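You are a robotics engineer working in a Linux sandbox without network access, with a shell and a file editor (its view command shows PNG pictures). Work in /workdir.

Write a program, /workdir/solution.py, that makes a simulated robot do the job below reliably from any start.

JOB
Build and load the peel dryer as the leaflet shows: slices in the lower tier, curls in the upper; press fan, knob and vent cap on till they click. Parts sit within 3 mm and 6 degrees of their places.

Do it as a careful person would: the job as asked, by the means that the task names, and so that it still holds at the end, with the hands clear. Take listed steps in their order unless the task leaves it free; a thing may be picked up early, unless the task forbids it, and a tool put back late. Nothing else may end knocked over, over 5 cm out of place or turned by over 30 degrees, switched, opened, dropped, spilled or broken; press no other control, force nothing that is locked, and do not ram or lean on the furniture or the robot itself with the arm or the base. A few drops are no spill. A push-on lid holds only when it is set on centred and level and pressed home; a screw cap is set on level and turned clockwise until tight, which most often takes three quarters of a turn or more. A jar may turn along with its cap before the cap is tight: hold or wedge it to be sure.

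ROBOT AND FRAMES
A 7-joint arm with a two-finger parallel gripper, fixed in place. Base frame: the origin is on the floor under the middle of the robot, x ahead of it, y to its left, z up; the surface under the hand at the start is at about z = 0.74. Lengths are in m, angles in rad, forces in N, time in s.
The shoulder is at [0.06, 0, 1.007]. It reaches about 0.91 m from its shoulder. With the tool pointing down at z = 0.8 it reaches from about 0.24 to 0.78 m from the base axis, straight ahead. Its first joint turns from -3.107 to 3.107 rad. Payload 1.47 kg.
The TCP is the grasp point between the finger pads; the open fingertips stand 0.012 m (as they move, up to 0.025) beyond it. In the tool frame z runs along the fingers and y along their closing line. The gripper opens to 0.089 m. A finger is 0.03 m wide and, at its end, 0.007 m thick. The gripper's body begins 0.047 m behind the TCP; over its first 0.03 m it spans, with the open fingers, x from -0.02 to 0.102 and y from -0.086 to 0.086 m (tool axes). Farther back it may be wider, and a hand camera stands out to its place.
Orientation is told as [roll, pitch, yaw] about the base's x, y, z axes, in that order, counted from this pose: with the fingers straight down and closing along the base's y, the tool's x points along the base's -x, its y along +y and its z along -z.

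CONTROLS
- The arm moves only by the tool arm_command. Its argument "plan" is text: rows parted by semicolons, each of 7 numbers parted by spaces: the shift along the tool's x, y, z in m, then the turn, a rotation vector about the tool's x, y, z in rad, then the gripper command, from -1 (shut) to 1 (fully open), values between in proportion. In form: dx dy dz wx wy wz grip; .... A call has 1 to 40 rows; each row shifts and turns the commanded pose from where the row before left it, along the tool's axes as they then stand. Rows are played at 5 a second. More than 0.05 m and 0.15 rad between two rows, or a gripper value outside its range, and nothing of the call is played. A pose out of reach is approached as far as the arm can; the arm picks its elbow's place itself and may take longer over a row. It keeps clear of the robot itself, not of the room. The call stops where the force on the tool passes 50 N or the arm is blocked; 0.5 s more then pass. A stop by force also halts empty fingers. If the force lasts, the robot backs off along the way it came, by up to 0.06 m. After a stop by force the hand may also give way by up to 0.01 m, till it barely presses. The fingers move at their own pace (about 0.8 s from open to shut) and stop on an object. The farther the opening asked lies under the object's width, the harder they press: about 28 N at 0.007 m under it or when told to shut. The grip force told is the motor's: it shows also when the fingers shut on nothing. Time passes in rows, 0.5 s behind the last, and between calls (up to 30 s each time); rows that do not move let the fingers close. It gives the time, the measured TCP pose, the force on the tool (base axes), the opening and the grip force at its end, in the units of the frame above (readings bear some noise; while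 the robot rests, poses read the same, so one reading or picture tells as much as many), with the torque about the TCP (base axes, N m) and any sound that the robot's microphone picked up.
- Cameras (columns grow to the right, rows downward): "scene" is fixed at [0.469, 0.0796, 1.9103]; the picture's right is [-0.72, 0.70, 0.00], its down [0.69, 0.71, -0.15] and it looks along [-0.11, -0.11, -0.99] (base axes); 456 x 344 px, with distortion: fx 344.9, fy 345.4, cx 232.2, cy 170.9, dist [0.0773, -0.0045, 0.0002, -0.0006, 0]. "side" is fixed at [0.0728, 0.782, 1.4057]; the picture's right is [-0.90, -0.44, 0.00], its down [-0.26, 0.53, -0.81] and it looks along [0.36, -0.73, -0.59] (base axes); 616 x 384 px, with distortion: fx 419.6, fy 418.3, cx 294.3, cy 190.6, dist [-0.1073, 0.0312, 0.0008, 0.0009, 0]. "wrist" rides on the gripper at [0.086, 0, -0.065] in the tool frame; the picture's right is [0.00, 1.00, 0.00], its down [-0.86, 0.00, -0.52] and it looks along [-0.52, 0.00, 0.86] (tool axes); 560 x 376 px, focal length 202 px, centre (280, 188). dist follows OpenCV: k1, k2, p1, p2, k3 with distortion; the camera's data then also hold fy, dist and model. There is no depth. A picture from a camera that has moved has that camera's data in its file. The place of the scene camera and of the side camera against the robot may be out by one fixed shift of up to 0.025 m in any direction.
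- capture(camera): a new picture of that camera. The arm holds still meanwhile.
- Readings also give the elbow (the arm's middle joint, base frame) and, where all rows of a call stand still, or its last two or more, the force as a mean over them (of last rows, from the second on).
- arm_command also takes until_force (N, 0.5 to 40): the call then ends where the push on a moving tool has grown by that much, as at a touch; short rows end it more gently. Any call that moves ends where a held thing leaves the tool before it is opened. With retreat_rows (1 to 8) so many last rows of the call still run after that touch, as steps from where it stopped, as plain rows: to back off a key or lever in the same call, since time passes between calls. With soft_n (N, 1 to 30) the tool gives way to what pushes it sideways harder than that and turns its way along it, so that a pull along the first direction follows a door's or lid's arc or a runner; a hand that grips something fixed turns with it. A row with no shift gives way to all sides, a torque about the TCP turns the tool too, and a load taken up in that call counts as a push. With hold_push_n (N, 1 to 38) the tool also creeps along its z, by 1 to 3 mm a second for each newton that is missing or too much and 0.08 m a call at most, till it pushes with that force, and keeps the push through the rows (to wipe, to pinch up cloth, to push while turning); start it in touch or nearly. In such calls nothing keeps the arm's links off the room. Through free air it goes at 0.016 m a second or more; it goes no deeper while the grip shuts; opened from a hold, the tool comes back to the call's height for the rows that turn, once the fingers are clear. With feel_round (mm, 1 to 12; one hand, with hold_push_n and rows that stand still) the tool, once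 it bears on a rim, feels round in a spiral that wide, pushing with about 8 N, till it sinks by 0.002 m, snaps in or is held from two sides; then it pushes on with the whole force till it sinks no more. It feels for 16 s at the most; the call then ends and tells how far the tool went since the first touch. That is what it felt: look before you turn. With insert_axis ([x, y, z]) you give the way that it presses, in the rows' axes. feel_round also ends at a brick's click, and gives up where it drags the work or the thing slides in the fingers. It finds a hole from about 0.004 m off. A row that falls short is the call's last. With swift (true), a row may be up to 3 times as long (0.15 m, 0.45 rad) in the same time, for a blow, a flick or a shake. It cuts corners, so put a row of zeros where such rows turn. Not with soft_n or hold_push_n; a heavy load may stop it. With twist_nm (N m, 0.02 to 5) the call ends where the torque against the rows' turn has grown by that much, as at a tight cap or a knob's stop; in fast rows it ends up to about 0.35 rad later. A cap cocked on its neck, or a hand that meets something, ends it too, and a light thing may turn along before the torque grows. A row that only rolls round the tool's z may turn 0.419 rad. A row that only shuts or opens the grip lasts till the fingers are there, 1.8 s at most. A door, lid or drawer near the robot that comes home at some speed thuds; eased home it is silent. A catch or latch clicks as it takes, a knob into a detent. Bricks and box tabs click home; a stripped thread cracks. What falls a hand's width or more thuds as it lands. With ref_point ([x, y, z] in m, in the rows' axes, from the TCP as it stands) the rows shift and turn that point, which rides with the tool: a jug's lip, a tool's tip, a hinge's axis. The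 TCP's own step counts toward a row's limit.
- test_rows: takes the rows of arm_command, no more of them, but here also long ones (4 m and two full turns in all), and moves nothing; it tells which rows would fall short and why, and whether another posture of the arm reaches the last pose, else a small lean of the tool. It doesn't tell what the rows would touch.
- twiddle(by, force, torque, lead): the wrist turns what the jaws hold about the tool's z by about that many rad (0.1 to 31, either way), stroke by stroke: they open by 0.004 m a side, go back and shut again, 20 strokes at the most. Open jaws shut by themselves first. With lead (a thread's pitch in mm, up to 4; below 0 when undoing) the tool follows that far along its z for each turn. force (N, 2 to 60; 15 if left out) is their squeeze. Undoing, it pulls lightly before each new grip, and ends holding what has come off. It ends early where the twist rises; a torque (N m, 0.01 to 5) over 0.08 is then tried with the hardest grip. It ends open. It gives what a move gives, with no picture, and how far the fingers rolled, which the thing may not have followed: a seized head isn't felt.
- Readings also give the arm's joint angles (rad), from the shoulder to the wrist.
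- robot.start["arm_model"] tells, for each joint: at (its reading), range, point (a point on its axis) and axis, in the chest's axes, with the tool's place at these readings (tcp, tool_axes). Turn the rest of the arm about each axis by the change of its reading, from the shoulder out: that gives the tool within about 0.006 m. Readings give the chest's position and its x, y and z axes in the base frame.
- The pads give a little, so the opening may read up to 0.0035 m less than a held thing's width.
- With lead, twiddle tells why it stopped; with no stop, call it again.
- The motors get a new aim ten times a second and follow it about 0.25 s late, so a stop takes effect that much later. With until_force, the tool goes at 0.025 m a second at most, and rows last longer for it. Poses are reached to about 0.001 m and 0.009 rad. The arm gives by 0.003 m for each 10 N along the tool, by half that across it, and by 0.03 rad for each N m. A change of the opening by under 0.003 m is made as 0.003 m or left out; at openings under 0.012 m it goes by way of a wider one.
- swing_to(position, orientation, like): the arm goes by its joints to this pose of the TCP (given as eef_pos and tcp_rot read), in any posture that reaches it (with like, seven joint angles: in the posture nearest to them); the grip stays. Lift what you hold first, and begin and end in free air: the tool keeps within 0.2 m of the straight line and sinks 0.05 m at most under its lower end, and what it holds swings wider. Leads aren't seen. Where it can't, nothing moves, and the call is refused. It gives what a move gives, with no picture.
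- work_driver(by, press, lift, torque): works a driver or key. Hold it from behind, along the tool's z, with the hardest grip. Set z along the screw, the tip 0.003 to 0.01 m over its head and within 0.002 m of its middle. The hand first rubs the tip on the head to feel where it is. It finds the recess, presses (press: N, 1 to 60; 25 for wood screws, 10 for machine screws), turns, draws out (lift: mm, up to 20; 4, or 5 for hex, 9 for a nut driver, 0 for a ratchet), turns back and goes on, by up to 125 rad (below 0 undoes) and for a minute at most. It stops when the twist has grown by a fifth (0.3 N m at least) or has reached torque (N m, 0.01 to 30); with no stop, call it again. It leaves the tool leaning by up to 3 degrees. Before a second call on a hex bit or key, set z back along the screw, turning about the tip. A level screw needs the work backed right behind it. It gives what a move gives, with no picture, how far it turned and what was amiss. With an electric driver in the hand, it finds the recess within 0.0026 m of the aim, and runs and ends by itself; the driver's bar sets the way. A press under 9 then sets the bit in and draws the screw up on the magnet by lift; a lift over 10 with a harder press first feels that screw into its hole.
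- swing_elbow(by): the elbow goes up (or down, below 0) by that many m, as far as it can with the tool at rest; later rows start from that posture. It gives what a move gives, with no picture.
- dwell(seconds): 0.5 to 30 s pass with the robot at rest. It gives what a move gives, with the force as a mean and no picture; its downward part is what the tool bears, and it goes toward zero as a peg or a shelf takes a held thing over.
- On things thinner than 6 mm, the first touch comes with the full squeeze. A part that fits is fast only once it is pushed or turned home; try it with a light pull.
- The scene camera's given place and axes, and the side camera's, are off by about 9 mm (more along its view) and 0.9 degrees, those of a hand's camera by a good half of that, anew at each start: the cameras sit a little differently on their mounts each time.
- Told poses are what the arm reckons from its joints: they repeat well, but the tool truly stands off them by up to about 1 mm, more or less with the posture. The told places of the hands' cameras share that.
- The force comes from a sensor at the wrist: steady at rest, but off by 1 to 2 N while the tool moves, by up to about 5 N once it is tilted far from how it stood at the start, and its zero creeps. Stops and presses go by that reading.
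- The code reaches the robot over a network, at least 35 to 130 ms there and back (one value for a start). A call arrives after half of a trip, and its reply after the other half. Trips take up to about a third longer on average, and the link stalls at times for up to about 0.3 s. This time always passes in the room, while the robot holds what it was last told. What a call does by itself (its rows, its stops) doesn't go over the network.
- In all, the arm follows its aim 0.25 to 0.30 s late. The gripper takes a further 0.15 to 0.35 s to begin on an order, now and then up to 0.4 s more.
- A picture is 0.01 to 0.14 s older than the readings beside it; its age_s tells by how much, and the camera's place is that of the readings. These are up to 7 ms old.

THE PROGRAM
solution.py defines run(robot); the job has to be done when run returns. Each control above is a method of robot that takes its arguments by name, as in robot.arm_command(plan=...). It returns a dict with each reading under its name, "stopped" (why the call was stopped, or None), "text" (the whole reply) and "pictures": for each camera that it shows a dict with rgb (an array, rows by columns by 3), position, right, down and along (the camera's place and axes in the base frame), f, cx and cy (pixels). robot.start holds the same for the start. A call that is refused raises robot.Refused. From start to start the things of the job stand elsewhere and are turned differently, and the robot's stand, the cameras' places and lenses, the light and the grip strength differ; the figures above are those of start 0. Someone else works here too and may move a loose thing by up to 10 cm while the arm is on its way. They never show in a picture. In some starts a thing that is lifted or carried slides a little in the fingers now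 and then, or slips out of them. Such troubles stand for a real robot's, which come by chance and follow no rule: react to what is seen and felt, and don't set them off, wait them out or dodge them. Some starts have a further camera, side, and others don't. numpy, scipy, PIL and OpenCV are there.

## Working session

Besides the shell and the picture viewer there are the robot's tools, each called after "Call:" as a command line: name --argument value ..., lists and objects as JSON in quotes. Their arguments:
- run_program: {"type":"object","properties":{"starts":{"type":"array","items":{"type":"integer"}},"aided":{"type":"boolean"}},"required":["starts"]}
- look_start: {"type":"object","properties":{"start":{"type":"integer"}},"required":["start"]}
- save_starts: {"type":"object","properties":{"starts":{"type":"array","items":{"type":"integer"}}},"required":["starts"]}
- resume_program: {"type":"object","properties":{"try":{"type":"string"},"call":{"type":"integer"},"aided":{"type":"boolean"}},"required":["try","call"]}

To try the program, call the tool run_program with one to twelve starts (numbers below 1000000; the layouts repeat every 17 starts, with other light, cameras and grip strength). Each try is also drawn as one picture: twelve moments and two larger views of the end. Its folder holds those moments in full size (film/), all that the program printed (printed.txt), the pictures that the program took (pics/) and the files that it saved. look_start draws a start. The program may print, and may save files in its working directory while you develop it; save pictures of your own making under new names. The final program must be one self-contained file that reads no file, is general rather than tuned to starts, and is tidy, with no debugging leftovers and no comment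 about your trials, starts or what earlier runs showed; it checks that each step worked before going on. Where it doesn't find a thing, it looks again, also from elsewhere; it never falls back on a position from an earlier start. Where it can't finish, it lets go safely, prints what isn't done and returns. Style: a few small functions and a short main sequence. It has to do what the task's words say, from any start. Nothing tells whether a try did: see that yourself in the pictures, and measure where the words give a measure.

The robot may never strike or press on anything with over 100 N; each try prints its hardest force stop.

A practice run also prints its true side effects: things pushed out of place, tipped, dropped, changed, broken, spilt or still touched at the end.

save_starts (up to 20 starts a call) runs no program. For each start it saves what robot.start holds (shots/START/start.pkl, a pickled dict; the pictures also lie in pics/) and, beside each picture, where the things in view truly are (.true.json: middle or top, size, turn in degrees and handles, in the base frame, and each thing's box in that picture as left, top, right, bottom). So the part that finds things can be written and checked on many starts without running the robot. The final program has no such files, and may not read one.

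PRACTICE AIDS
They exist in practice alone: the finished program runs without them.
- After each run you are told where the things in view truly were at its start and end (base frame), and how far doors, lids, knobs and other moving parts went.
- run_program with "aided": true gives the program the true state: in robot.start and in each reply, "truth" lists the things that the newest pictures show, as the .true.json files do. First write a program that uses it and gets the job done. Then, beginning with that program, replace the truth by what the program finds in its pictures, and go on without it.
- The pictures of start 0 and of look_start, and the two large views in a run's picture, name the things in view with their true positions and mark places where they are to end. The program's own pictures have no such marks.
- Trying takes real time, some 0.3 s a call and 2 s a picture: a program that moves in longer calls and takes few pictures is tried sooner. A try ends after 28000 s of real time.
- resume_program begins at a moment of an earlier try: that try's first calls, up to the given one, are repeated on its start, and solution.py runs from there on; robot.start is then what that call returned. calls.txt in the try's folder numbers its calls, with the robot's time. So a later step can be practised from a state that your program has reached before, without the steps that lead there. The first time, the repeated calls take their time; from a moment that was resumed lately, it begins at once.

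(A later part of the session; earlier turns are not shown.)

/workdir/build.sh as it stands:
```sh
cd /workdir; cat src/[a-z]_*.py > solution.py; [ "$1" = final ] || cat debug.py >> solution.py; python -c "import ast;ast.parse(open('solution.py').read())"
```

```bash
cd /workdir; cat debug.py; cat step.sh; cat dev.py; cat resume.py
```

```text
# ---- development only
import pickle, time, traceback
LOG, TRUE = [], {}
np.set_printoptions(suppress=True, linewidth=250)
def _n(T): return (numbers(T) * [1, 1, 1, 57.3, 57.3, 57.3]).round(1).tolist()
_out = open('log.txt', 'w')
def say(*a): print(*a, file=_out, flush=True)
def _wrap(owner, name, after=None, before=None):
    get = (lambda: owner[name]) if isinstance(owner, dict) else (lambda: getattr(owner, name))
    f = get()
    def g(*a, **k):
        state = before(*a, **k) if before else None
        try: r = f(*a, **k)
        except Trouble as t:
            say('   !!', name, t); raise
        if after: after(r, state, *a, **k)
        return r
    owner.__setitem__(name, g) if isinstance(owner, dict) else setattr(owner, name, g)
CALLS = [0]
def _read(r, s, arm, reply):
    arm.last = reply; CALLS[0] += 1
    if reply.get('heard') or reply.get('stopped'): say('      heard', reply.get('heard'), 'stopped', reply.get('stopped'), reply['force'], reply.get('torque'))
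_wrap(Arm, 'read', _read)
def _look(v, s, b):
    CALLS[0] += 1
    v.index = len(LOG)
    LOG.append(dict(rgb=(v.image * 255).round().astype(np.uint8), f=v.focal, cx=v.centre[0], cy=v.centre[1], hand=v.hand, opening=b.arm.opening, solids=v.solids,
                    base=b.base, held=b.held and (b.held.kind.name, b.held.pose), built=[(t.kind.name, t.pose) for t in b.built],
                    loose=[(t.kind.name, t.pose, t.score) for t in b.loose], mount=b.camera.mount, white=b.camera.white, leaflet=b.leaflet))
    say('    pic', v.index, 'call', CALLS[0] - 1, 't', b.arm.last['time'], _n(v.hand))
_wrap(Bench, 'look', _look)
_wrap(Bench, 'travel')
_wrap(Bench, 'refresh', lambda r, s, b, v, span: say('    loose', [(t.kind.name, *t.pose[:3, 3].round().astype(int).tolist(), round(np.degrees(np.arccos(min(1, t.pose[2, 2])))), round(float(t.score), 2)) for t in b.loose if span > 200 or not any(t is o for o in s)]), lambda b, v, span: list(b.loose))
_wrap(Bench, 'begin', lambda r, s, b: say('BEGIN base', _n(b.base), 'mount', _n(inv(Camera().mount) @ b.camera.mount), 'leaflet', len(b.leaflet)))
def _track(r, s, b, views):
    top = [t for t in b.built if t.kind in (BASE, TIER, LID)][-1]
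    say('    track', top.kind.name, _n(inv(s @ top.pose) @ b.base @ top.pose), round(likeness(top.kind, b.base @ top.pose, [v.behind(b.dryer(but=top)) for v in views]), 2))
_wrap(Bench, 'track', _track, lambda b, v: b.base)
_wrap(Bench, 'watch_held', lambda r, s, b, *v: say('    held', _n(b.held.pose @ inv(s))[3:], (b.held.pose - s)[:3, 3].round(1).tolist(), round(b.held.score, 2), 'open', round(b.arm.opening, 1), b.arm.squeeze), lambda b, *v: b.held.pose)
_wrap(Arm, 'move', lambda r, s, arm, T, *a, **k: k and say('      move', a, k, r, 'left', (T - arm.hand)[:3, 3].round(1).tolist(), 'F', arm.last['force']))
_wrap(Arm, 'grip', lambda r, s, arm, o: say('      grip', round(o, 1), '->', round(arm.opening, 1), arm.squeeze))
_wrap(Arm, 'push', lambda r, s, arm, f: say('      push', f, arm.hand[:3, 3].round(1), arm.last['force']))
_wrap(globals(), 'plan_grip', lambda r, s, b, step, part, *a: say('    grip plan', _n(r), 'part', _n(part.pose), 'cpu', round(time.process_time() - s, 1)), lambda *a: time.process_time())
_wrap(globals(), 'carry_out', None, lambda b, step: say('STEP', step.kind.name))
for _name in ('take', 'seat_part', 'press_home', 'recover', 'let_go'):
    _wrap(globals(), _name, None, lambda *a, _name=_name: say('  ' + _name, 'call', CALLS[0] - 1))
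_wrap(globals(), 'inspect', lambda r, s, b, step: say('  inspect', len(r), 'right'))
RETRIES = 1
_carry = carry_out
def carry_out(bench, step):
    try: _carry(bench, step)
    except Trouble as t:
        print('SKIP', t)
        if step.kind in (TIER, LID): raise
_run = run
def run(robot):
    t = time.time()
    try: _run(robot)
    except Exception:
        say(traceback.format_exc()); print(traceback.format_exc()[-600:])
    finally:
        pickle.dump(LOG, open('log.pkl', 'wb')); print('real', round(time.time() - t), 'cpu', round(time.process_time()), 'pics', len(LOG))
# usage: step.sh run step [n-th] [width]
awk -v s="STEP $2" -v n=${3:-1} '/^STEP/{on=0} $0==s{c++; if(c==n)on=1} on' /workdir/runs/$1/log.txt | grep -v "    loose" | sed 's/stopped in row [0-9]*: the force on the tool changed by as much as was asked; the commanded pose now lies on the row.s line, as far along as the tool got/TOUCH/; s/heard None stopped//; s/{.until_force.: \([0-9.]*\)}/\1N/; s/, /,/g' | cut -c1-${4:-150}
import glob,time,pickle
for f in sorted(glob.glob('/workdir/src/[a-z]_*.py')): exec(compile(open(f).read(),f,'exec'))
from montage import montage
np.set_printoptions(suppress=True,linewidth=200)
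def mkview(cam,p):
    H=pose(*np.multiply(p['eef_pos'],1000),*p['tcp_rot'])
    v=View(cam,p,H,moved(hand_solids(p['opening']*1000),H)); v.name=p['name']; v.p=p; return v
def show(v,kind,T,half=None,out=300,gain=1.3,dots=True):
    half=half or kind.radius*1.5
    c=apply(T,[0,0,kind.outline[0,2]]);u=v.project(c);d=apply(inv(v.hand@v.camera.mount),c)[2];s=out/(2*half*v.focal/d)
    im=cv2.warpAffine(np.clip(v.image[...,::-1]/v.camera.white[::-1]*180*gain,0,255).astype(np.uint8),np.array([[s,0,out/2-s*u[0]],[0,s,out/2-s*u[1]]]),(out,out),flags=cv2.INTER_CUBIC)
    if dots:
        for a in (v.trace(kind,T)[1]-u)*s+out/2: cv2.circle(im,(int(a[0]*16),int(a[1]*16)),14,(255,0,255),-1,cv2.LINE_AA,4)
    return im
NAMES={'peel dryer base':BASE,'air filter':FILTER,'fan guard':GUARD,'drying tier':TIER,'mandarin slice':SLICE,'peel curl':CURL,'dryer lid':LID,'fan':FAN,'vent cap':CAP}
def truepose(t):
    T=pose(t['centre'][0]*1000,t['centre'][1]*1000,t['centre'][2]*1000-t['size'][2]*500,yaw=radians(t['yaw']))
    return T@pose(-8,24) if t['name']=='peel dryer base' else T
def loadcal(n):
    from data import DATA
    L,TR=DATA[n]; cam=Camera(); cam.mount,cam.white,B=pickle.load(open('/workdir/cal.pkl','rb'))[n]
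    V=[mkview(cam,p) for p in L]
    for v in V: v.solids=v.solids+moved(BASE.solids,B)
    return cam,V,TR,B
KINDS={k.name:k for k in LOOSE+[BASE,LEAFLET]}
def loadrun(name):
    d=sorted(glob.glob(f'/workdir/runs/{name}*'))[-1]; L=pickle.load(open(d+'/log.pkl','rb')); V=[]
    class Lazy(list):
        def __getitem__(s,i):
            p=L[i]; cam=Camera(); q=p if p['base'] is not None else next((r for r in L if r['base'] is not None),p); cam.mount,cam.white=q['mount'],q['white']
            v=View(cam,p,p['hand'],p['solids']); v.p=p; return v
    return Lazy(range(len(L))),L
def overlay(v,things,scale=2,gain=1.2):
    im=cv2.resize(np.clip(v.p['rgb'][...,::-1]*gain,0,255).astype(np.uint8),None,fx=scale,fy=scale,interpolation=cv2.INTER_CUBIC)
    for k,T in things:
        for a in (v.trace(k,T)[1]+.5)*scale-.5: cv2.circle(im,(int(a[0]*16),int(a[1]*16)),14,(255,0,255),-1,cv2.LINE_AA,4)
    return im
def heldview(v): return v.in_hand(hand_solids(v.p['opening']))
"""usage: resume.py run picindex script.py  -> solution.py that restores the bench as it was at that picture and runs script's main(bench)"""
import sys,pickle,base64,glob,subprocess,re,numpy as np
run,i,script=sys.argv[1],int(sys.argv[2]),sys.argv[3]
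d=sorted(glob.glob(f'/workdir/runs/{run}*'))[-1]; p=pickle.load(open(d+'/log.pkl','rb'))[i]
state={k:p.get(k) for k in ('hand','opening','base','held','built','loose','mount','white','leaflet','asked','origin','aim')}
n=int(re.search(r'start(\d+)',d).group(1))
state['start']=p.get('start') or {k:v for k,v in pickle.load(open(f'/workdir/shots/{n}/start.pkl','rb')).items() if k!='pictures'}
call=int(re.search(rf'pic {i} call (\d+)',open(d+'/log.txt').read()).group(1))
subprocess.run('sh build.sh',shell=True)
open('solution.py','a').write(f'''
import base64
STATE=pickle.loads(base64.b64decode({base64.b64encode(pickle.dumps(state))!r}))
KINDS={{k.name:k for k in LOOSE+[BASE]}}
class Proxy:
    def __init__(s,r): s.r=r; s.start={{**STATE['start'],**r.start}}; s.start.update(eef_pos=(STATE['hand'][:3,3]/1000).tolist(),tcp_rot=numbers(STATE['hand'])[3:].tolist(),opening=STATE['opening']/1000)
    def __getattr__(s,n): return getattr(s.r,n)
def run(robot):
    b=Bench(Proxy(robot)); S=STATE
    b.camera.mount,b.camera.white,b.base,b.leaflet,b.origin=S['mount'],S['white'],S['base'],S['leaflet'],S['origin']
    b.built=[Thing(KINDS[k],T) for k,T in S['built']]; b.loose=[Thing(KINDS[k],T,s) for k,T,s in S['loose']]
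    b.held=S['held'] and Thing(KINDS[S['held'][0]],S['held'][1])
    b.arm.asked=S['asked'] if S['asked'] is not None else max(0,S['opening']-8*bool(S['held']))
    b.arm.play(np.zeros((1,6)))
    try: main(b)
    except Exception: print(traceback.format_exc()[-900:])
    finally: pickle.dump(LOG, open('log.pkl', 'wb'))
'''+open(script).read())
print('resume',d.split('/')[-1],'call',call)
```

View /workdir/start0/pics/000_side.png

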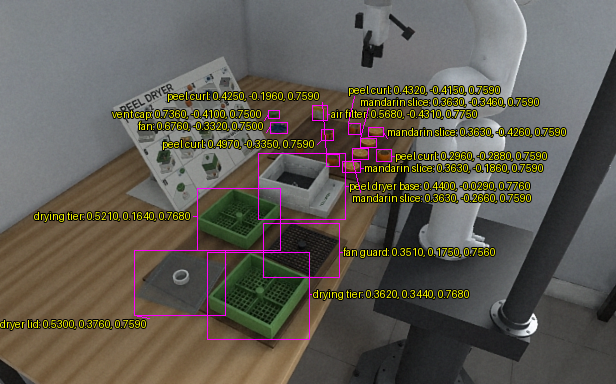

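```bash
cd /workdir; ls runs; cat x.py; ls runs/014_start8 runs/014_start8/film; cat runs/014_start8/printed.txt | head -50
```

```text
002_start0
003_start0
004_start0
005_start0
006_start0
007_start0
008_start0
009_start0
010_start0
011_start0
011_start1
011_start2
011_start3
011_start4
011_start5
011_start6
011_start7
011_start8
012_start10
012_start11
012_start12
012_start13
012_start14
012_start15
012_start16
012_start17
012_start19
012_start20
012_start23
012_start9
013_start0
014_start0
014_start1
014_start4
014_start8
015_start0
016_start0
017_start1
def main(b):
    arm=b.arm; step=STEPS[2]; held=b.held.pose
    seat=nearest_turn(step.seats[0],inv(b.base)@arm.hand@held,0)
    def hand(z,n=pose()): return b.base@n@seat@pose(z=z)@inv(held)
    def rep(tag):
        P=inv(b.base@step.seats[0])@arm.hand@held
        print(tag,_n(P)[:3],arm.last['force'],(arm.stopped or '')[:200],arm.sounds, [l for l in arm.last['text'].split('\n') if 'feel' in l or 'felt' in l])
    for n in (pose(),pose(2,0),pose(0,2),pose(-2,0),pose(0,-2),pose(2.5,2.5)):
        arm.move(hand(12,n),2); arm.move(hand(-4,n),0.6,until_force=3); rep('touch')
        arm.play(np.zeros((3,6)),hold_push_n=9,feel_round=4,insert_axis=(arm.hand[2,:3]*-arm.TOOL).tolist()); arm.aim=arm.hand; rep('felt')
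        if 'snap' in arm.sounds: break
        arm.move(pose(z=22)@arm.aim,3)
        v=b.look(); b.track([v])
runs/014_start8:
calls.txt
film
film.png
log.pkl
log.txt
pics
printed.txt
solution.py

runs/014_start8/film:
00_0s.png
01_71s.png
02_94s.png
03_134s.png
04_190s.png
05_240s.png
06_336s.png
07_417s.png
08_590s.png
09_813s.png
10_902s.png
11_1017s.png
Trying again: the filter has moved.
Trying again: the filter does not go in.
SKIP the filter could not be fitted
Trying again: there is no way to grip the knob.
Trying again: there is no way to grip the knob.
SKIP the knob could not be fitted
Trying again: a swing was stopped: the held thing left the tool; the commanded pose is now the measured one.
SKIP the slice could not be fitted
Trying again: there is no way to grip the curl.
SKIP the curl could not be fitted
Trying again: the lid is not seen in the fingers.
Trying again: the lid is not seen in the fingers.
SKIP the lid could not be fitted
Stopped: the lid could not be fitted. Not done: lid, cap.
real 910 cpu 215 pics 153
```

```bash
cd /workdir; for r in 013_start0 014_start0 014_start1 014_start4 014_start8; do for s in "guard 1" "tier 1" "tier 2" "lid 1"; do echo -n "$r $s: "; sh step.sh $r $s 300 | grep -c "move (0.6"; done; done | paste - - - -; sh step.sh 014_start8 tier 2 170 | head -70
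```

```text
013_start0 guard 1: 0	013_start0 tier 1: 0	013_start0 tier 2: 0	013_start0 lid 1: 0
014_start0 guard 1: 1	014_start0 tier 1: 1	014_start0 tier 2: 1	014_start0 lid 1: 0
014_start1 guard 1: 1	014_start1 tier 1: 2	014_start1 tier 2: 1	014_start1 lid 1: 8
014_start4 guard 1: 3	014_start4 tier 1: 1	014_start4 tier 2: 1	014_start4 lid 1: 1
014_start8 guard 1: 1	014_start8 tier 1: 1	014_start8 tier 2: 10	014_start8 lid 1: 0
STEP tier
  take call 351
    grip plan [0.0,0.0,42.5,0.0,0.0,-30.0] part [168.5,580.3,746.9,0.0,-0.2,-43.7] cpu 0.1
    pic 91 call 353 t 627.0 [183.2,532.4,988.5,0.2,0.0,-73.6]
      grip 32 -> 31.5 0.1
    grip plan [0.0,0.0,42.5,0.0,0.0,-30.0] part [167.9,580.9,747.5,0.0,-0.3,-43.8] cpu 0.1
    pic 92 call 356 t 632.1 [168.0,581.0,835.0,0.1,-0.4,-73.6]
    grip plan [0.0,0.0,42.5,0.0,0.0,-30.0] part [168.0,581.2,748.8,0.2,-0.2,-43.7] cpu 0.1
      move (2.5,) 5N True left [0.1,0.1,0.3] F [-0.3,-0.1,0.4]
      grip 8 -> 16.0 21.2
  seat_part call 361
    pic 93 call 363 t 643.3 [511.0,357.2,963.0,-0.2,-0.1,-156.1]
    held [-0.3,-0.0,-0.1] [0.0,0.2,-0.2] 0.64 open 16.0 20.9
    track tier [-0.6,0.1,-0.3,-0.0,-0.0,0.1] 0.64
      move (5,) 4N True left [0.5,-0.6,0.0] F [-0.4,-0.1,-0.6]
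    pic 94 call 365 t 647.0 [537.0,371.3,902.4,-0.1,-0.1,-156.1]
    held [-0.0,-0.0,0.0] [0.0,0.0,-0.0] 0.71 open 16.0 20.5
    track tier [-0.1,-0.0,-0.1,-0.0,-0.0,-0.1] 0.65
      move (2,) 3N True left [0.5,0.1,-0.2] F [-0.3,0.1,-0.4]
       TOUCH [-0.3,-0.1,-0.4] [0.04,-0.06,0.01]
      move (0.6,) 3N False left [0.3,-0.1,-10.0] F [-0.3,-0.1,-0.4]
    pic 95 call 368 t 651.7 [537.1,370.9,888.4,0.1,0.0,-156.1]
    held [-0.5,-0.6,0.2] [0.3,-0.2,-0.0] 0.67 open 16.0 20.9
      move (5,) 4N True left [-0.2,0.2,0.1] F [-0.3,-0.1,-0.7]
    pic 96 call 371 t 654.0 [537.3,370.8,902.3,0.8,0.3,-156.1]
    held [-0.2,0.1,-0.0] [-0.1,-0.1,-0.0] 0.72 open 16.0 21.0
    track tier [0.7,0.4,-0.2,0.0,0.0,0.7] 0.63
      move (2,) 3N True left [0.1,-0.5,-0.0] F [-0.2,-0.1,-0.5]
       TOUCH [0.0,-0.3,0.0] [0.06,-0.05,0.0]
      move (0.6,) 3N False left [-0.2,-0.2,-9.7] F [0.0,-0.3,0.0]
    pic 97 call 374 t 658.4 [538.0,371.1,887.9,0.7,0.8,-155.6]
    held [-0.5,0.6,0.3] [-0.2,-0.2,-0.0] 0.68 open 16.0 20.3
      move (5,) 4N True left [0.6,-0.4,0.0] F [-0.1,0.2,-0.5]
    pic 98 call 377 t 660.7 [537.3,371.6,902.2,1.8,-0.3,-155.6]
    held [0.2,-0.0,0.0] [0.1,0.1,0.0] 0.69 open 16.0 21.1
    track tier [0.6,-0.0,0.3,0.0,0.0,0.3] 0.61
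      move (2,) 3N True left [0.3,-0.6,0.0] F [-0.1,0.1,-0.5]
       TOUCH [-0.3,0.2,0.9] [-0.15,-0.06,-0.03]
      move (0.6,) 3N False left [0.4,0.8,-8.2] F [-0.3,0.2,0.9]
    pic 99 call 380 t 665.5 [538.6,370.1,886.7,1.9,-0.3,-155.6]
    held [0.7,1.0,0.1] [-0.4,0.3,-0.0] 0.67 open 16.0 21.0
      move (5,) 4N True left [-0.5,-0.2,0.6] F [-0.1,0.2,-0.6]
    pic 100 call 383 t 667.8 [539.4,370.9,901.9,0.6,-1.1,-155.6]
    held [-0.0,-0.0,-0.0] [0.0,-0.0,-0.0] 0.66 open 16.0 21.0
    track tier [0.0,0.0,0.1,-0.0,0.0,0.1] 0.56
      move (2,) 3N True left [-0.4,-0.2,-0.2] F [-0.2,-0.1,-0.5]
       TOUCH [-0.1,0.0,0.4] [0.04,0.0,0.0]
      move (0.6,) 3N False left [0.0,-0.1,-10.1] F [-0.1,0.0,0.4]
    pic 101 call 386 t 673.1 [538.2,371.2,888.7,0.2,-1.1,-155.6]
    held [-0.4,0.1,0.2] [-0.1,-0.2,0.1] 0.64 open 15.5 21.6
      move (5,) 4N True left [-0.4,-0.6,-0.8] F [-0.7,0.1,-0.4]
    pic 102 call 389 t 675.4 [539.3,371.4,903.4,1.1,-1.3,-155.6]
    held [0.0,-0.1,-0.0] [0.0,0.0,-0.0] 0.66 open 15.5 21.0
    track tier [0.3,0.1,0.2,-0.0,0.0,0.2] 0.53
      move (2,) 3N True left [0.1,-0.2,-0.4] F [-0.3,0.1,-0.6]
       TOUCH [-0.1,0.1,0.5] [0.03,-0.04,-0.01]
      move (0.6,) 3N False left [-0.2,-0.1,-10.2] F [-0.1,0.1,0.5]
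    pic 103 call 392 t 680.8 [539.7,369.9,889.0,1.1,-1.4,-155.1]
    held [0.1,0.0,0.0] [-0.0,0.0,0.0] 0.67 open 15.5 20.7
      move (5,) 4N True left [0.6,0.4,-0.1] F [-0.3,-0.1,-0.7]
    pic 104 call 395 t 683.0 [538.6,370.3,902.8,0.9,-0.7,-155.6]
    held [0.0,0.0,0.0] [0.0,0.0,-0.0] 0.7 open 15.5 21.2
    track tier [-0.3,-0.2,0.0,-0.0,0.0,-0.3] 0.61
      move (2,) 3N True left [0.3,0.1,0.4] F [-0.3,0.1,-0.5]
       TOUCH [-0.2,-0.2,0.8] [0.12,-0.04,0.0]
      move (0.6,) 3N False left [0.0,-0.3,-10.2] F [-0.2,-0.2,0.8]
    pic 105 call 398 t 687.7 [539.4,372.1,889.0,0.8,-0.7,-155.7]
    held [-0.2,0.0,-0.0] [-0.0,-0.1,-0.0] 0.67 open 15.5 20.9
      move (5,) 4N True left [0.2,-0.7,0.1] F [-0.5,0.2,-0.7]
    pic 106 call 401 t 689.9 [538.7,371.5,902.7,1.1,-1.4,-156.2]
```

```bash
cd /workdir; for r in 014_start0 014_start1 014_start4 014_start8; do for s in slice curl; do echo -n "$r $s: "; sh step.sh $r $s 1 300 | grep -E "grip (4[0-8]|3[0-9])|left the tool" | sed 's/ *grip //; s/ -> />/; s/.*left the tool.*/LEFT/' | tr '\n' '|'; echo; done; done; cat runs/016_start0/printed.txt | cut -c1-150 | head -40
```

```text
014_start0 slice: 47>48.0 4.0|LEFT|47>48.0 2.5|47>48.0 2.4|47>48.0 2.9|47>48.0 2.8|
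014_start0 curl: 37.5>38.7 3.0|44.0>44.5 0.0|37.5>38.7 3.4|44.0>43.5 0.1|37.5>39.0 3.0|44.0>43.5 0.1|LEFT|37.5>37.8 0.1|43.5>43.5 0.0|36.5>38.1 5.9|44.0>44.2 0.0|48.2>48.0 0.0|
014_start1 slice: 47>47.9 1.9|46>47.3 3.6|47>47.9 2.1|47>47.9 2.7|47>48.4 3.1|
014_start1 curl: 37.5>38.9 4.5|44.0>44.5 0.0|37.5>38.9 2.5|LEFT|44.0>44.5 0.1|
014_start4 slice: 47>48.1 2.3|47>48.1 2.2|47>47.7 2.5|47>48.1 2.8|47>47.7 2.3|
014_start4 curl: 37.5>38.9 3.2|44.0>44.4 0.0|37.5>38.9 3.0|44.0>43.7 0.0|37.5>38.9 2.6|44.0>43.7 0.1|37.5>38.9 3.3|44.0>43.7 0.1|
014_start8 slice: 47>48.0 2.4|LEFT|LEFT|LEFT|LEFT|47>48.0 2.4|47>47.5 2.8|47>48.0 3.1|47>48.5 3.5|
014_start8 curl: 37.5>38.5 3.1|44.0>44.0 0.0|37.5>38.7 2.8|44.0>44.5 0.1|37.5>38.5 2.4|44.0>44.0 0.1|37.5>38.5 2.5|44.0>44.0 0.0|48.0>48.0 0.0|
(-2, -3, -1.2, 9, 5) [-1.3, -3.4, 2.0, -5.1, 8.7, -0.1] [0.2, 0.6, -0.5]  
(0.8, -3, -1.5, 9, 5) [0.7, -3.5, 1.3, -5.1, 9.0, -0.1] [0.3, 2.4, -0.2]  
(0.8, -3, -3, 0, 5) [0.6, -3.4, -0.7, -5.3, -0.4, -0.0] [-0.1, 0.2, -0.2]  
(0.3, 0, -3, 0, 5) [0.6, -0.5, -0.6, -5.3, -0.4, -0.0] [-0.3, 0.0, -0.1]  
(0.3, 0, -3, 0, 0) [0.4, -0.3, -2.3, -0.2, -0.5, 0.1] [-0.5, -0.1, -0.1]  
(0.3, -0.5, -5, 0, 0) [0.7, -0.0, -3.5, 0.2, -0.5, 0.1] [1.1, -0.1, 2.1]  
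(0.3, -0.5, -7, 0, 0) [0.5, -0.2, -4.8, 0.0, -0.5, -0.1] [-0.4, -0.5, 4.8]  
(0.3, -0.5, -9, 0, 0) [0.6, -0.3, -6.4, -0.1, -0.5, -0.1] [-1.2, -0.6, 6.9]  
(0.3, -0.5, -11, 0, 0) [0.7, -0.1, -7.9, 0.0, -0.5, -0.1] [-1.6, 0.0, 8.2]  
(0.3, -0.5, -13, 0, 0) [0.4, -0.0, -9.6, 0.0, -0.4, 0.1] [-2.7, 0.0, 10.9]  
bottom [86.1 -0.4 29.3] [-2.9, -0.1, 6.2]  True
bottom [86.7  0.4 28.4] [-4.7, -1.0, 10.7]  True
bottom [86.9  0.6 25. ] [-3.5, -0.5, 10.2]  True
bottom [86.6  0.4 22.7] [-4.2, -1.2, 12.2]  True
bottom [86.8  0.5 19.5] [-4.4, -1.3, 12.2]  True
bottom [86.9  0.5 16.3] [-3.6, -1.2, 12.2]  True
bottom [87.4  0.6 13.9] [-3.4, -0.9, 12.5]  True
bottom [87.1  0.6 10. ] [-3.3, -1.0, 12.6]  True
bottom [87.2  0.9  7.1] [-3.8, -1.0, 12.7]  True
bottom [87.1  0.8  5.7] [-5.1, -0.7, 15.9]  True
bottom [87.   0.8  5.6] [-8.2, 0.1, 22.6]  True
```

```bash
cd /workdir; for x in "014_start0 slice" "014_start0 curl" "014_start1 curl" "014_start8 slice"; do echo "== $x"; sh step.sh $x 1 170 | grep -m1 -B8 -A3 "left the tool"; done; grep -h "left the tool" runs/014_start8/calls.txt | cut -c1-300 | head -3
```

```text
== 014_start0 slice
    grip plan [-9.5,5.5,25.3,0.0,0.0,150.0] part [362.9,-185.8,755.2,0.0,0.1,0.0] cpu 5.3
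    pic 67 call 275 t 469.2 [309.6,-154.9,930.2,-0.3,0.1,150.0]
      grip 59 -> 59.2 0.2
    grip plan [-9.5,5.5,25.3,0.0,0.0,150.0] part [362.5,-185.4,755.1,0.0,0.1,0.0] cpu 2.9
    pic 68 call 278 t 476.9 [353.1,-180.5,825.4,-0.2,0.0,150.2]
    grip plan [-9.5,5.5,25.3,0.0,0.0,150.0] part [362.3,-185.7,754.3,0.0,0.1,0.0] cpu 1.9
      move (2.5,) 5N True left [-0.3,0.1,-0.5] F [0.2,0.1,-0.6]
      grip 47 -> 48.0 4.0
       stopped in row 4: the held thing left the tool; the commanded pose is now the measured one [-0.1,0.1,-0.7] [-0.01,-0.03,0.0]
   !! take the slice did not lift
  recover call 283
      move (5,) 4N True left [0.0,-0.5,-0.1] F [0.2,0.2,-1.0]
== 014_start0 curl
  take call 483
    grip plan [4.9,-4.9,30.4,0.0,0.0,135.0] part [431.1,-415.0,746.2,2.4,-1.4,-9.0] cpu 2.8
    pic 120 call 485 t 888.7 [399.5,-387.8,927.0,-2.7,-0.8,125.9]
      grip 49.5 -> 49.6 0.0
    grip plan [4.9,-4.9,30.4,0.0,0.0,135.0] part [430.8,-414.7,746.0,1.1,2.3,-12.5] cpu 2.0
    pic 121 call 488 t 895.0 [437.5,-422.3,821.0,0.8,-2.4,122.6]
    grip plan [4.9,-4.9,30.4,0.0,0.0,135.0] part [431.8,-415.5,748.9,-0.4,-0.0,-8.6] cpu 1.0
      move (2.5,) 5N True left [0.3,-0.1,0.3] F [-0.8,0.9,-1.0]
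       stopped in row 3: the held thing left the tool; the commanded pose is now the measured one [-0.6,0.9,-0.8] [-0.13,-0.09,0.02]
      grip 37.5 -> 37.8 0.1
      grip 43.5 -> 43.5 0.0
      grip 36.5 -> 38.1 5.9
== 014_start1 curl
    pic 125 call 509 t 912.2 [414.1,383.5,960.9,0.3,-0.3,-90.0]
    held [-0.3,-0.2,0.0] [-0.0,0.1,0.1] 0.68 open 38.4 2.8
    track tier [-0.3,0.8,-0.1,0.0,-0.1,0.1] 0.75
      move (5,) 4N True left [0.2,0.1,-0.2] F [0.0,-0.6,-0.2]
    pic 126 call 511 t 916.0 [415.1,412.5,899.9,-0.1,0.1,-90.2]
    held [0.3,0.1,0.0] [-0.1,0.1,0.1] 0.62 open 38.4 2.4
    track tier [0.2,-0.1,0.4,-0.0,-0.0,0.0] 0.69
      move (2,) 3N True left [-0.2,-0.3,0.3] F [0.0,-0.5,0.0]
       stopped in row 14: the held thing left the tool; the commanded pose is now the measured one [0.0,-0.5,0.2] [0.06,-0.01,0.01]
      move (0.6,) 3N False left [-0.4,-0.5,0.5] F [0.0,-0.5,0.2]
  let_go call 513
      grip 44.0 -> 44.5 0.1
== 014_start8 slice
    pic 62 call 239 t 404.5 [529.1,168.5,930.2,0.1,0.1,165.0]
      grip 59 -> 59.2 0.0
    grip plan [10.6,-2.8,25.3,0.0,0.0,165.0] part [566.3,159.4,754.7,-0.0,-0.0,0.0] cpu 4.2
    pic 63 call 242 t 413.4 [577.3,156.8,825.4,0.0,-0.1,164.9]
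    grip plan [10.6,-2.8,25.3,0.0,0.0,165.0] part [564.9,160.8,755.4,-0.0,-0.0,-0.0] cpu 2.9
      move (2.5,) 5N True left [0.1,0.0,-0.2] F [-0.2,0.0,0.4]
      grip 47 -> 48.0 2.4
  seat_part call 247
       the held thing left the tool; the commanded pose is now the measured one [-3.6,4.3,-0.5] [-0.41,-0.39,0.02]
   !! travel a swing was stopped: the held thing left the tool; the commanded pose is now the measured one
   !! seat_part a swing was stopped: the held thing left the tool; the commanded pose is now the measured one
  recover call 249
```

```bash
cd /workdir; sh step.sh 014_start8 slice 1 170 | grep -A32 -m1 "left the tool" | cut -c1-130; sh step.sh 014_start0 slice 1 170 | grep -A14 -m1 "left the tool" | cut -c1-130; sed -n 245,256p runs/014_start8/calls.txt | cut -c1-200
```

```text
       the held thing left the tool; the commanded pose is now the measured one [-3.6,4.3,-0.5] [-0.41,-0.39,0.02]
   !! travel a swing was stopped: the held thing left the tool; the commanded pose is now the measured one
   !! seat_part a swing was stopped: the held thing left the tool; the commanded pose is now the measured one
  recover call 249
  let_go call 249
      grip 53.5 -> 53.2 0.1
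    pic 64 call 254 t 434.4 [498.7,338.5,963.1,0.1,11.5,-142.3]
    pic 65 call 256 t 436.6 [566.0,390.2,934.3,0.0,11.5,-142.4]
    track tier [-0.6,0.9,-0.1,0.0,-0.0,-0.0] 0.85
  inspect 0 right
  take call 256
    grip plan [9.5,5.5,25.3,0.0,0.0,-150.0] part [564.9,160.8,755.4,-0.0,-0.0,-0.0] cpu 5.2
    pic 66 call 258 t 444.5 [531.1,141.3,930.6,-0.0,0.1,-149.8]
    grip plan [-5.5,-9.5,25.3,0.0,0.0,60.0] part [462.6,246.9,747.9,-0.0,-0.0,0.0] cpu 4.7
    pic 67 call 260 t 454.7 [481.6,281.2,923.6,-0.1,-0.2,59.9]
      grip 59 -> 59.2 0.0
    grip plan [-5.5,-9.5,25.3,0.0,0.0,60.0] part [457.0,249.0,740.0,0.0,-0.0,0.0] cpu 2.5
    pic 68 call 263 t 461.6 [451.6,239.9,810.2,0.0,-0.1,60.0]
    grip plan [-5.5,-9.5,25.3,0.0,0.0,60.0] part [456.7,249.3,740.2,0.0,0.0,0.0] cpu 1.5
      move (2.5,) 5N True left [0.2,-0.2,0.4] F [-0.3,0.0,0.2]
       stopped in row 3: the held thing left the tool; the commanded pose is now the measured one [-0.3,0.0,0.5] [0.01,-0.07,0.01]
      grip 47 -> 48.0 2.4
  seat_part call 268
    pic 69 call 271 t 478.1 [476.4,360.2,925.5,-0.2,-0.1,-171.3]
    held [-0.0,0.0,0.0] [0.5,0.9,-0.2] 0.75 open 48.0 2.2
    track tier [-0.1,-0.1,0.2,-0.0,-0.0,0.0] 0.77
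      move (5,) 4N True left [-0.3,0.6,0.2] F [-0.4,0.1,0.1]
    pic 70 call 273 t 482.0 [506.3,364.8,860.6,-0.2,-0.1,-171.4]
    held [0.0,-0.0,-0.0] [0.1,0.1,-0.1] 0.77 open 48.0 2.2
    track tier [0.1,-0.1,0.0,-0.0,0.0,-0.0] 0.81
      move (2,) 3N True left [0.5,0.4,-0.1] F [-0.3,0.2,0.3]
      move (0.6,) 3N True left [0.2,0.4,-0.2] F [-0.1,0.2,0.2]
  let_go call 275
       stopped in row 4: the held thing left the tool; the commanded pose is now the measured one [-0.1,0.1,-0.7] [-0.01,-0.03,0.0
   !! take the slice did not lift
  recover call 283
      move (5,) 4N True left [0.0,-0.5,-0.1] F [0.2,0.2,-1.0]
       TOUCH [-0.2,0.3,-0.6] [0.01,-0.01,0.01]
      move (0.8,) 2N False left [-0.2,-0.6,-9.8] F [-0.2,0.3,-0.6]
  let_go call 287
      grip 53.5 -> 54.1 0.1
    pic 69 call 293 t 506.3 [413.8,-18.8,963.1,0.1,11.5,177.1]
    pic 70 call 295 t 508.6 [497.6,-22.8,932.5,0.1,11.5,177.1]
    track tier [0.5,0.8,0.6,0.0,-0.0,-0.0] 0.88
  inspect 0 right
  take call 295
    grip plan [-9.5,5.5,25.3,0.0,0.0,150.0] part [362.7,-185.1,759.2,-0.0,-0.2,0.0] cpu 5.3
    pic 71 call 297 t 516.1 [308.5,-154.7,934.6,-0.1,0.2,150.0]
245 422.5 s arm_command
246 424.1 s arm_command
247 425.5 s arm_command
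248 426.7 s swing_to
249 428.1 s swing_to
250 429.7 s arm_command
251 431.5 s arm_command
252 433.0 s arm_command
253 434.4 s swing_to
254 434.5 s capture
255 436.6 s swing_to
256 436.7 s capture
```

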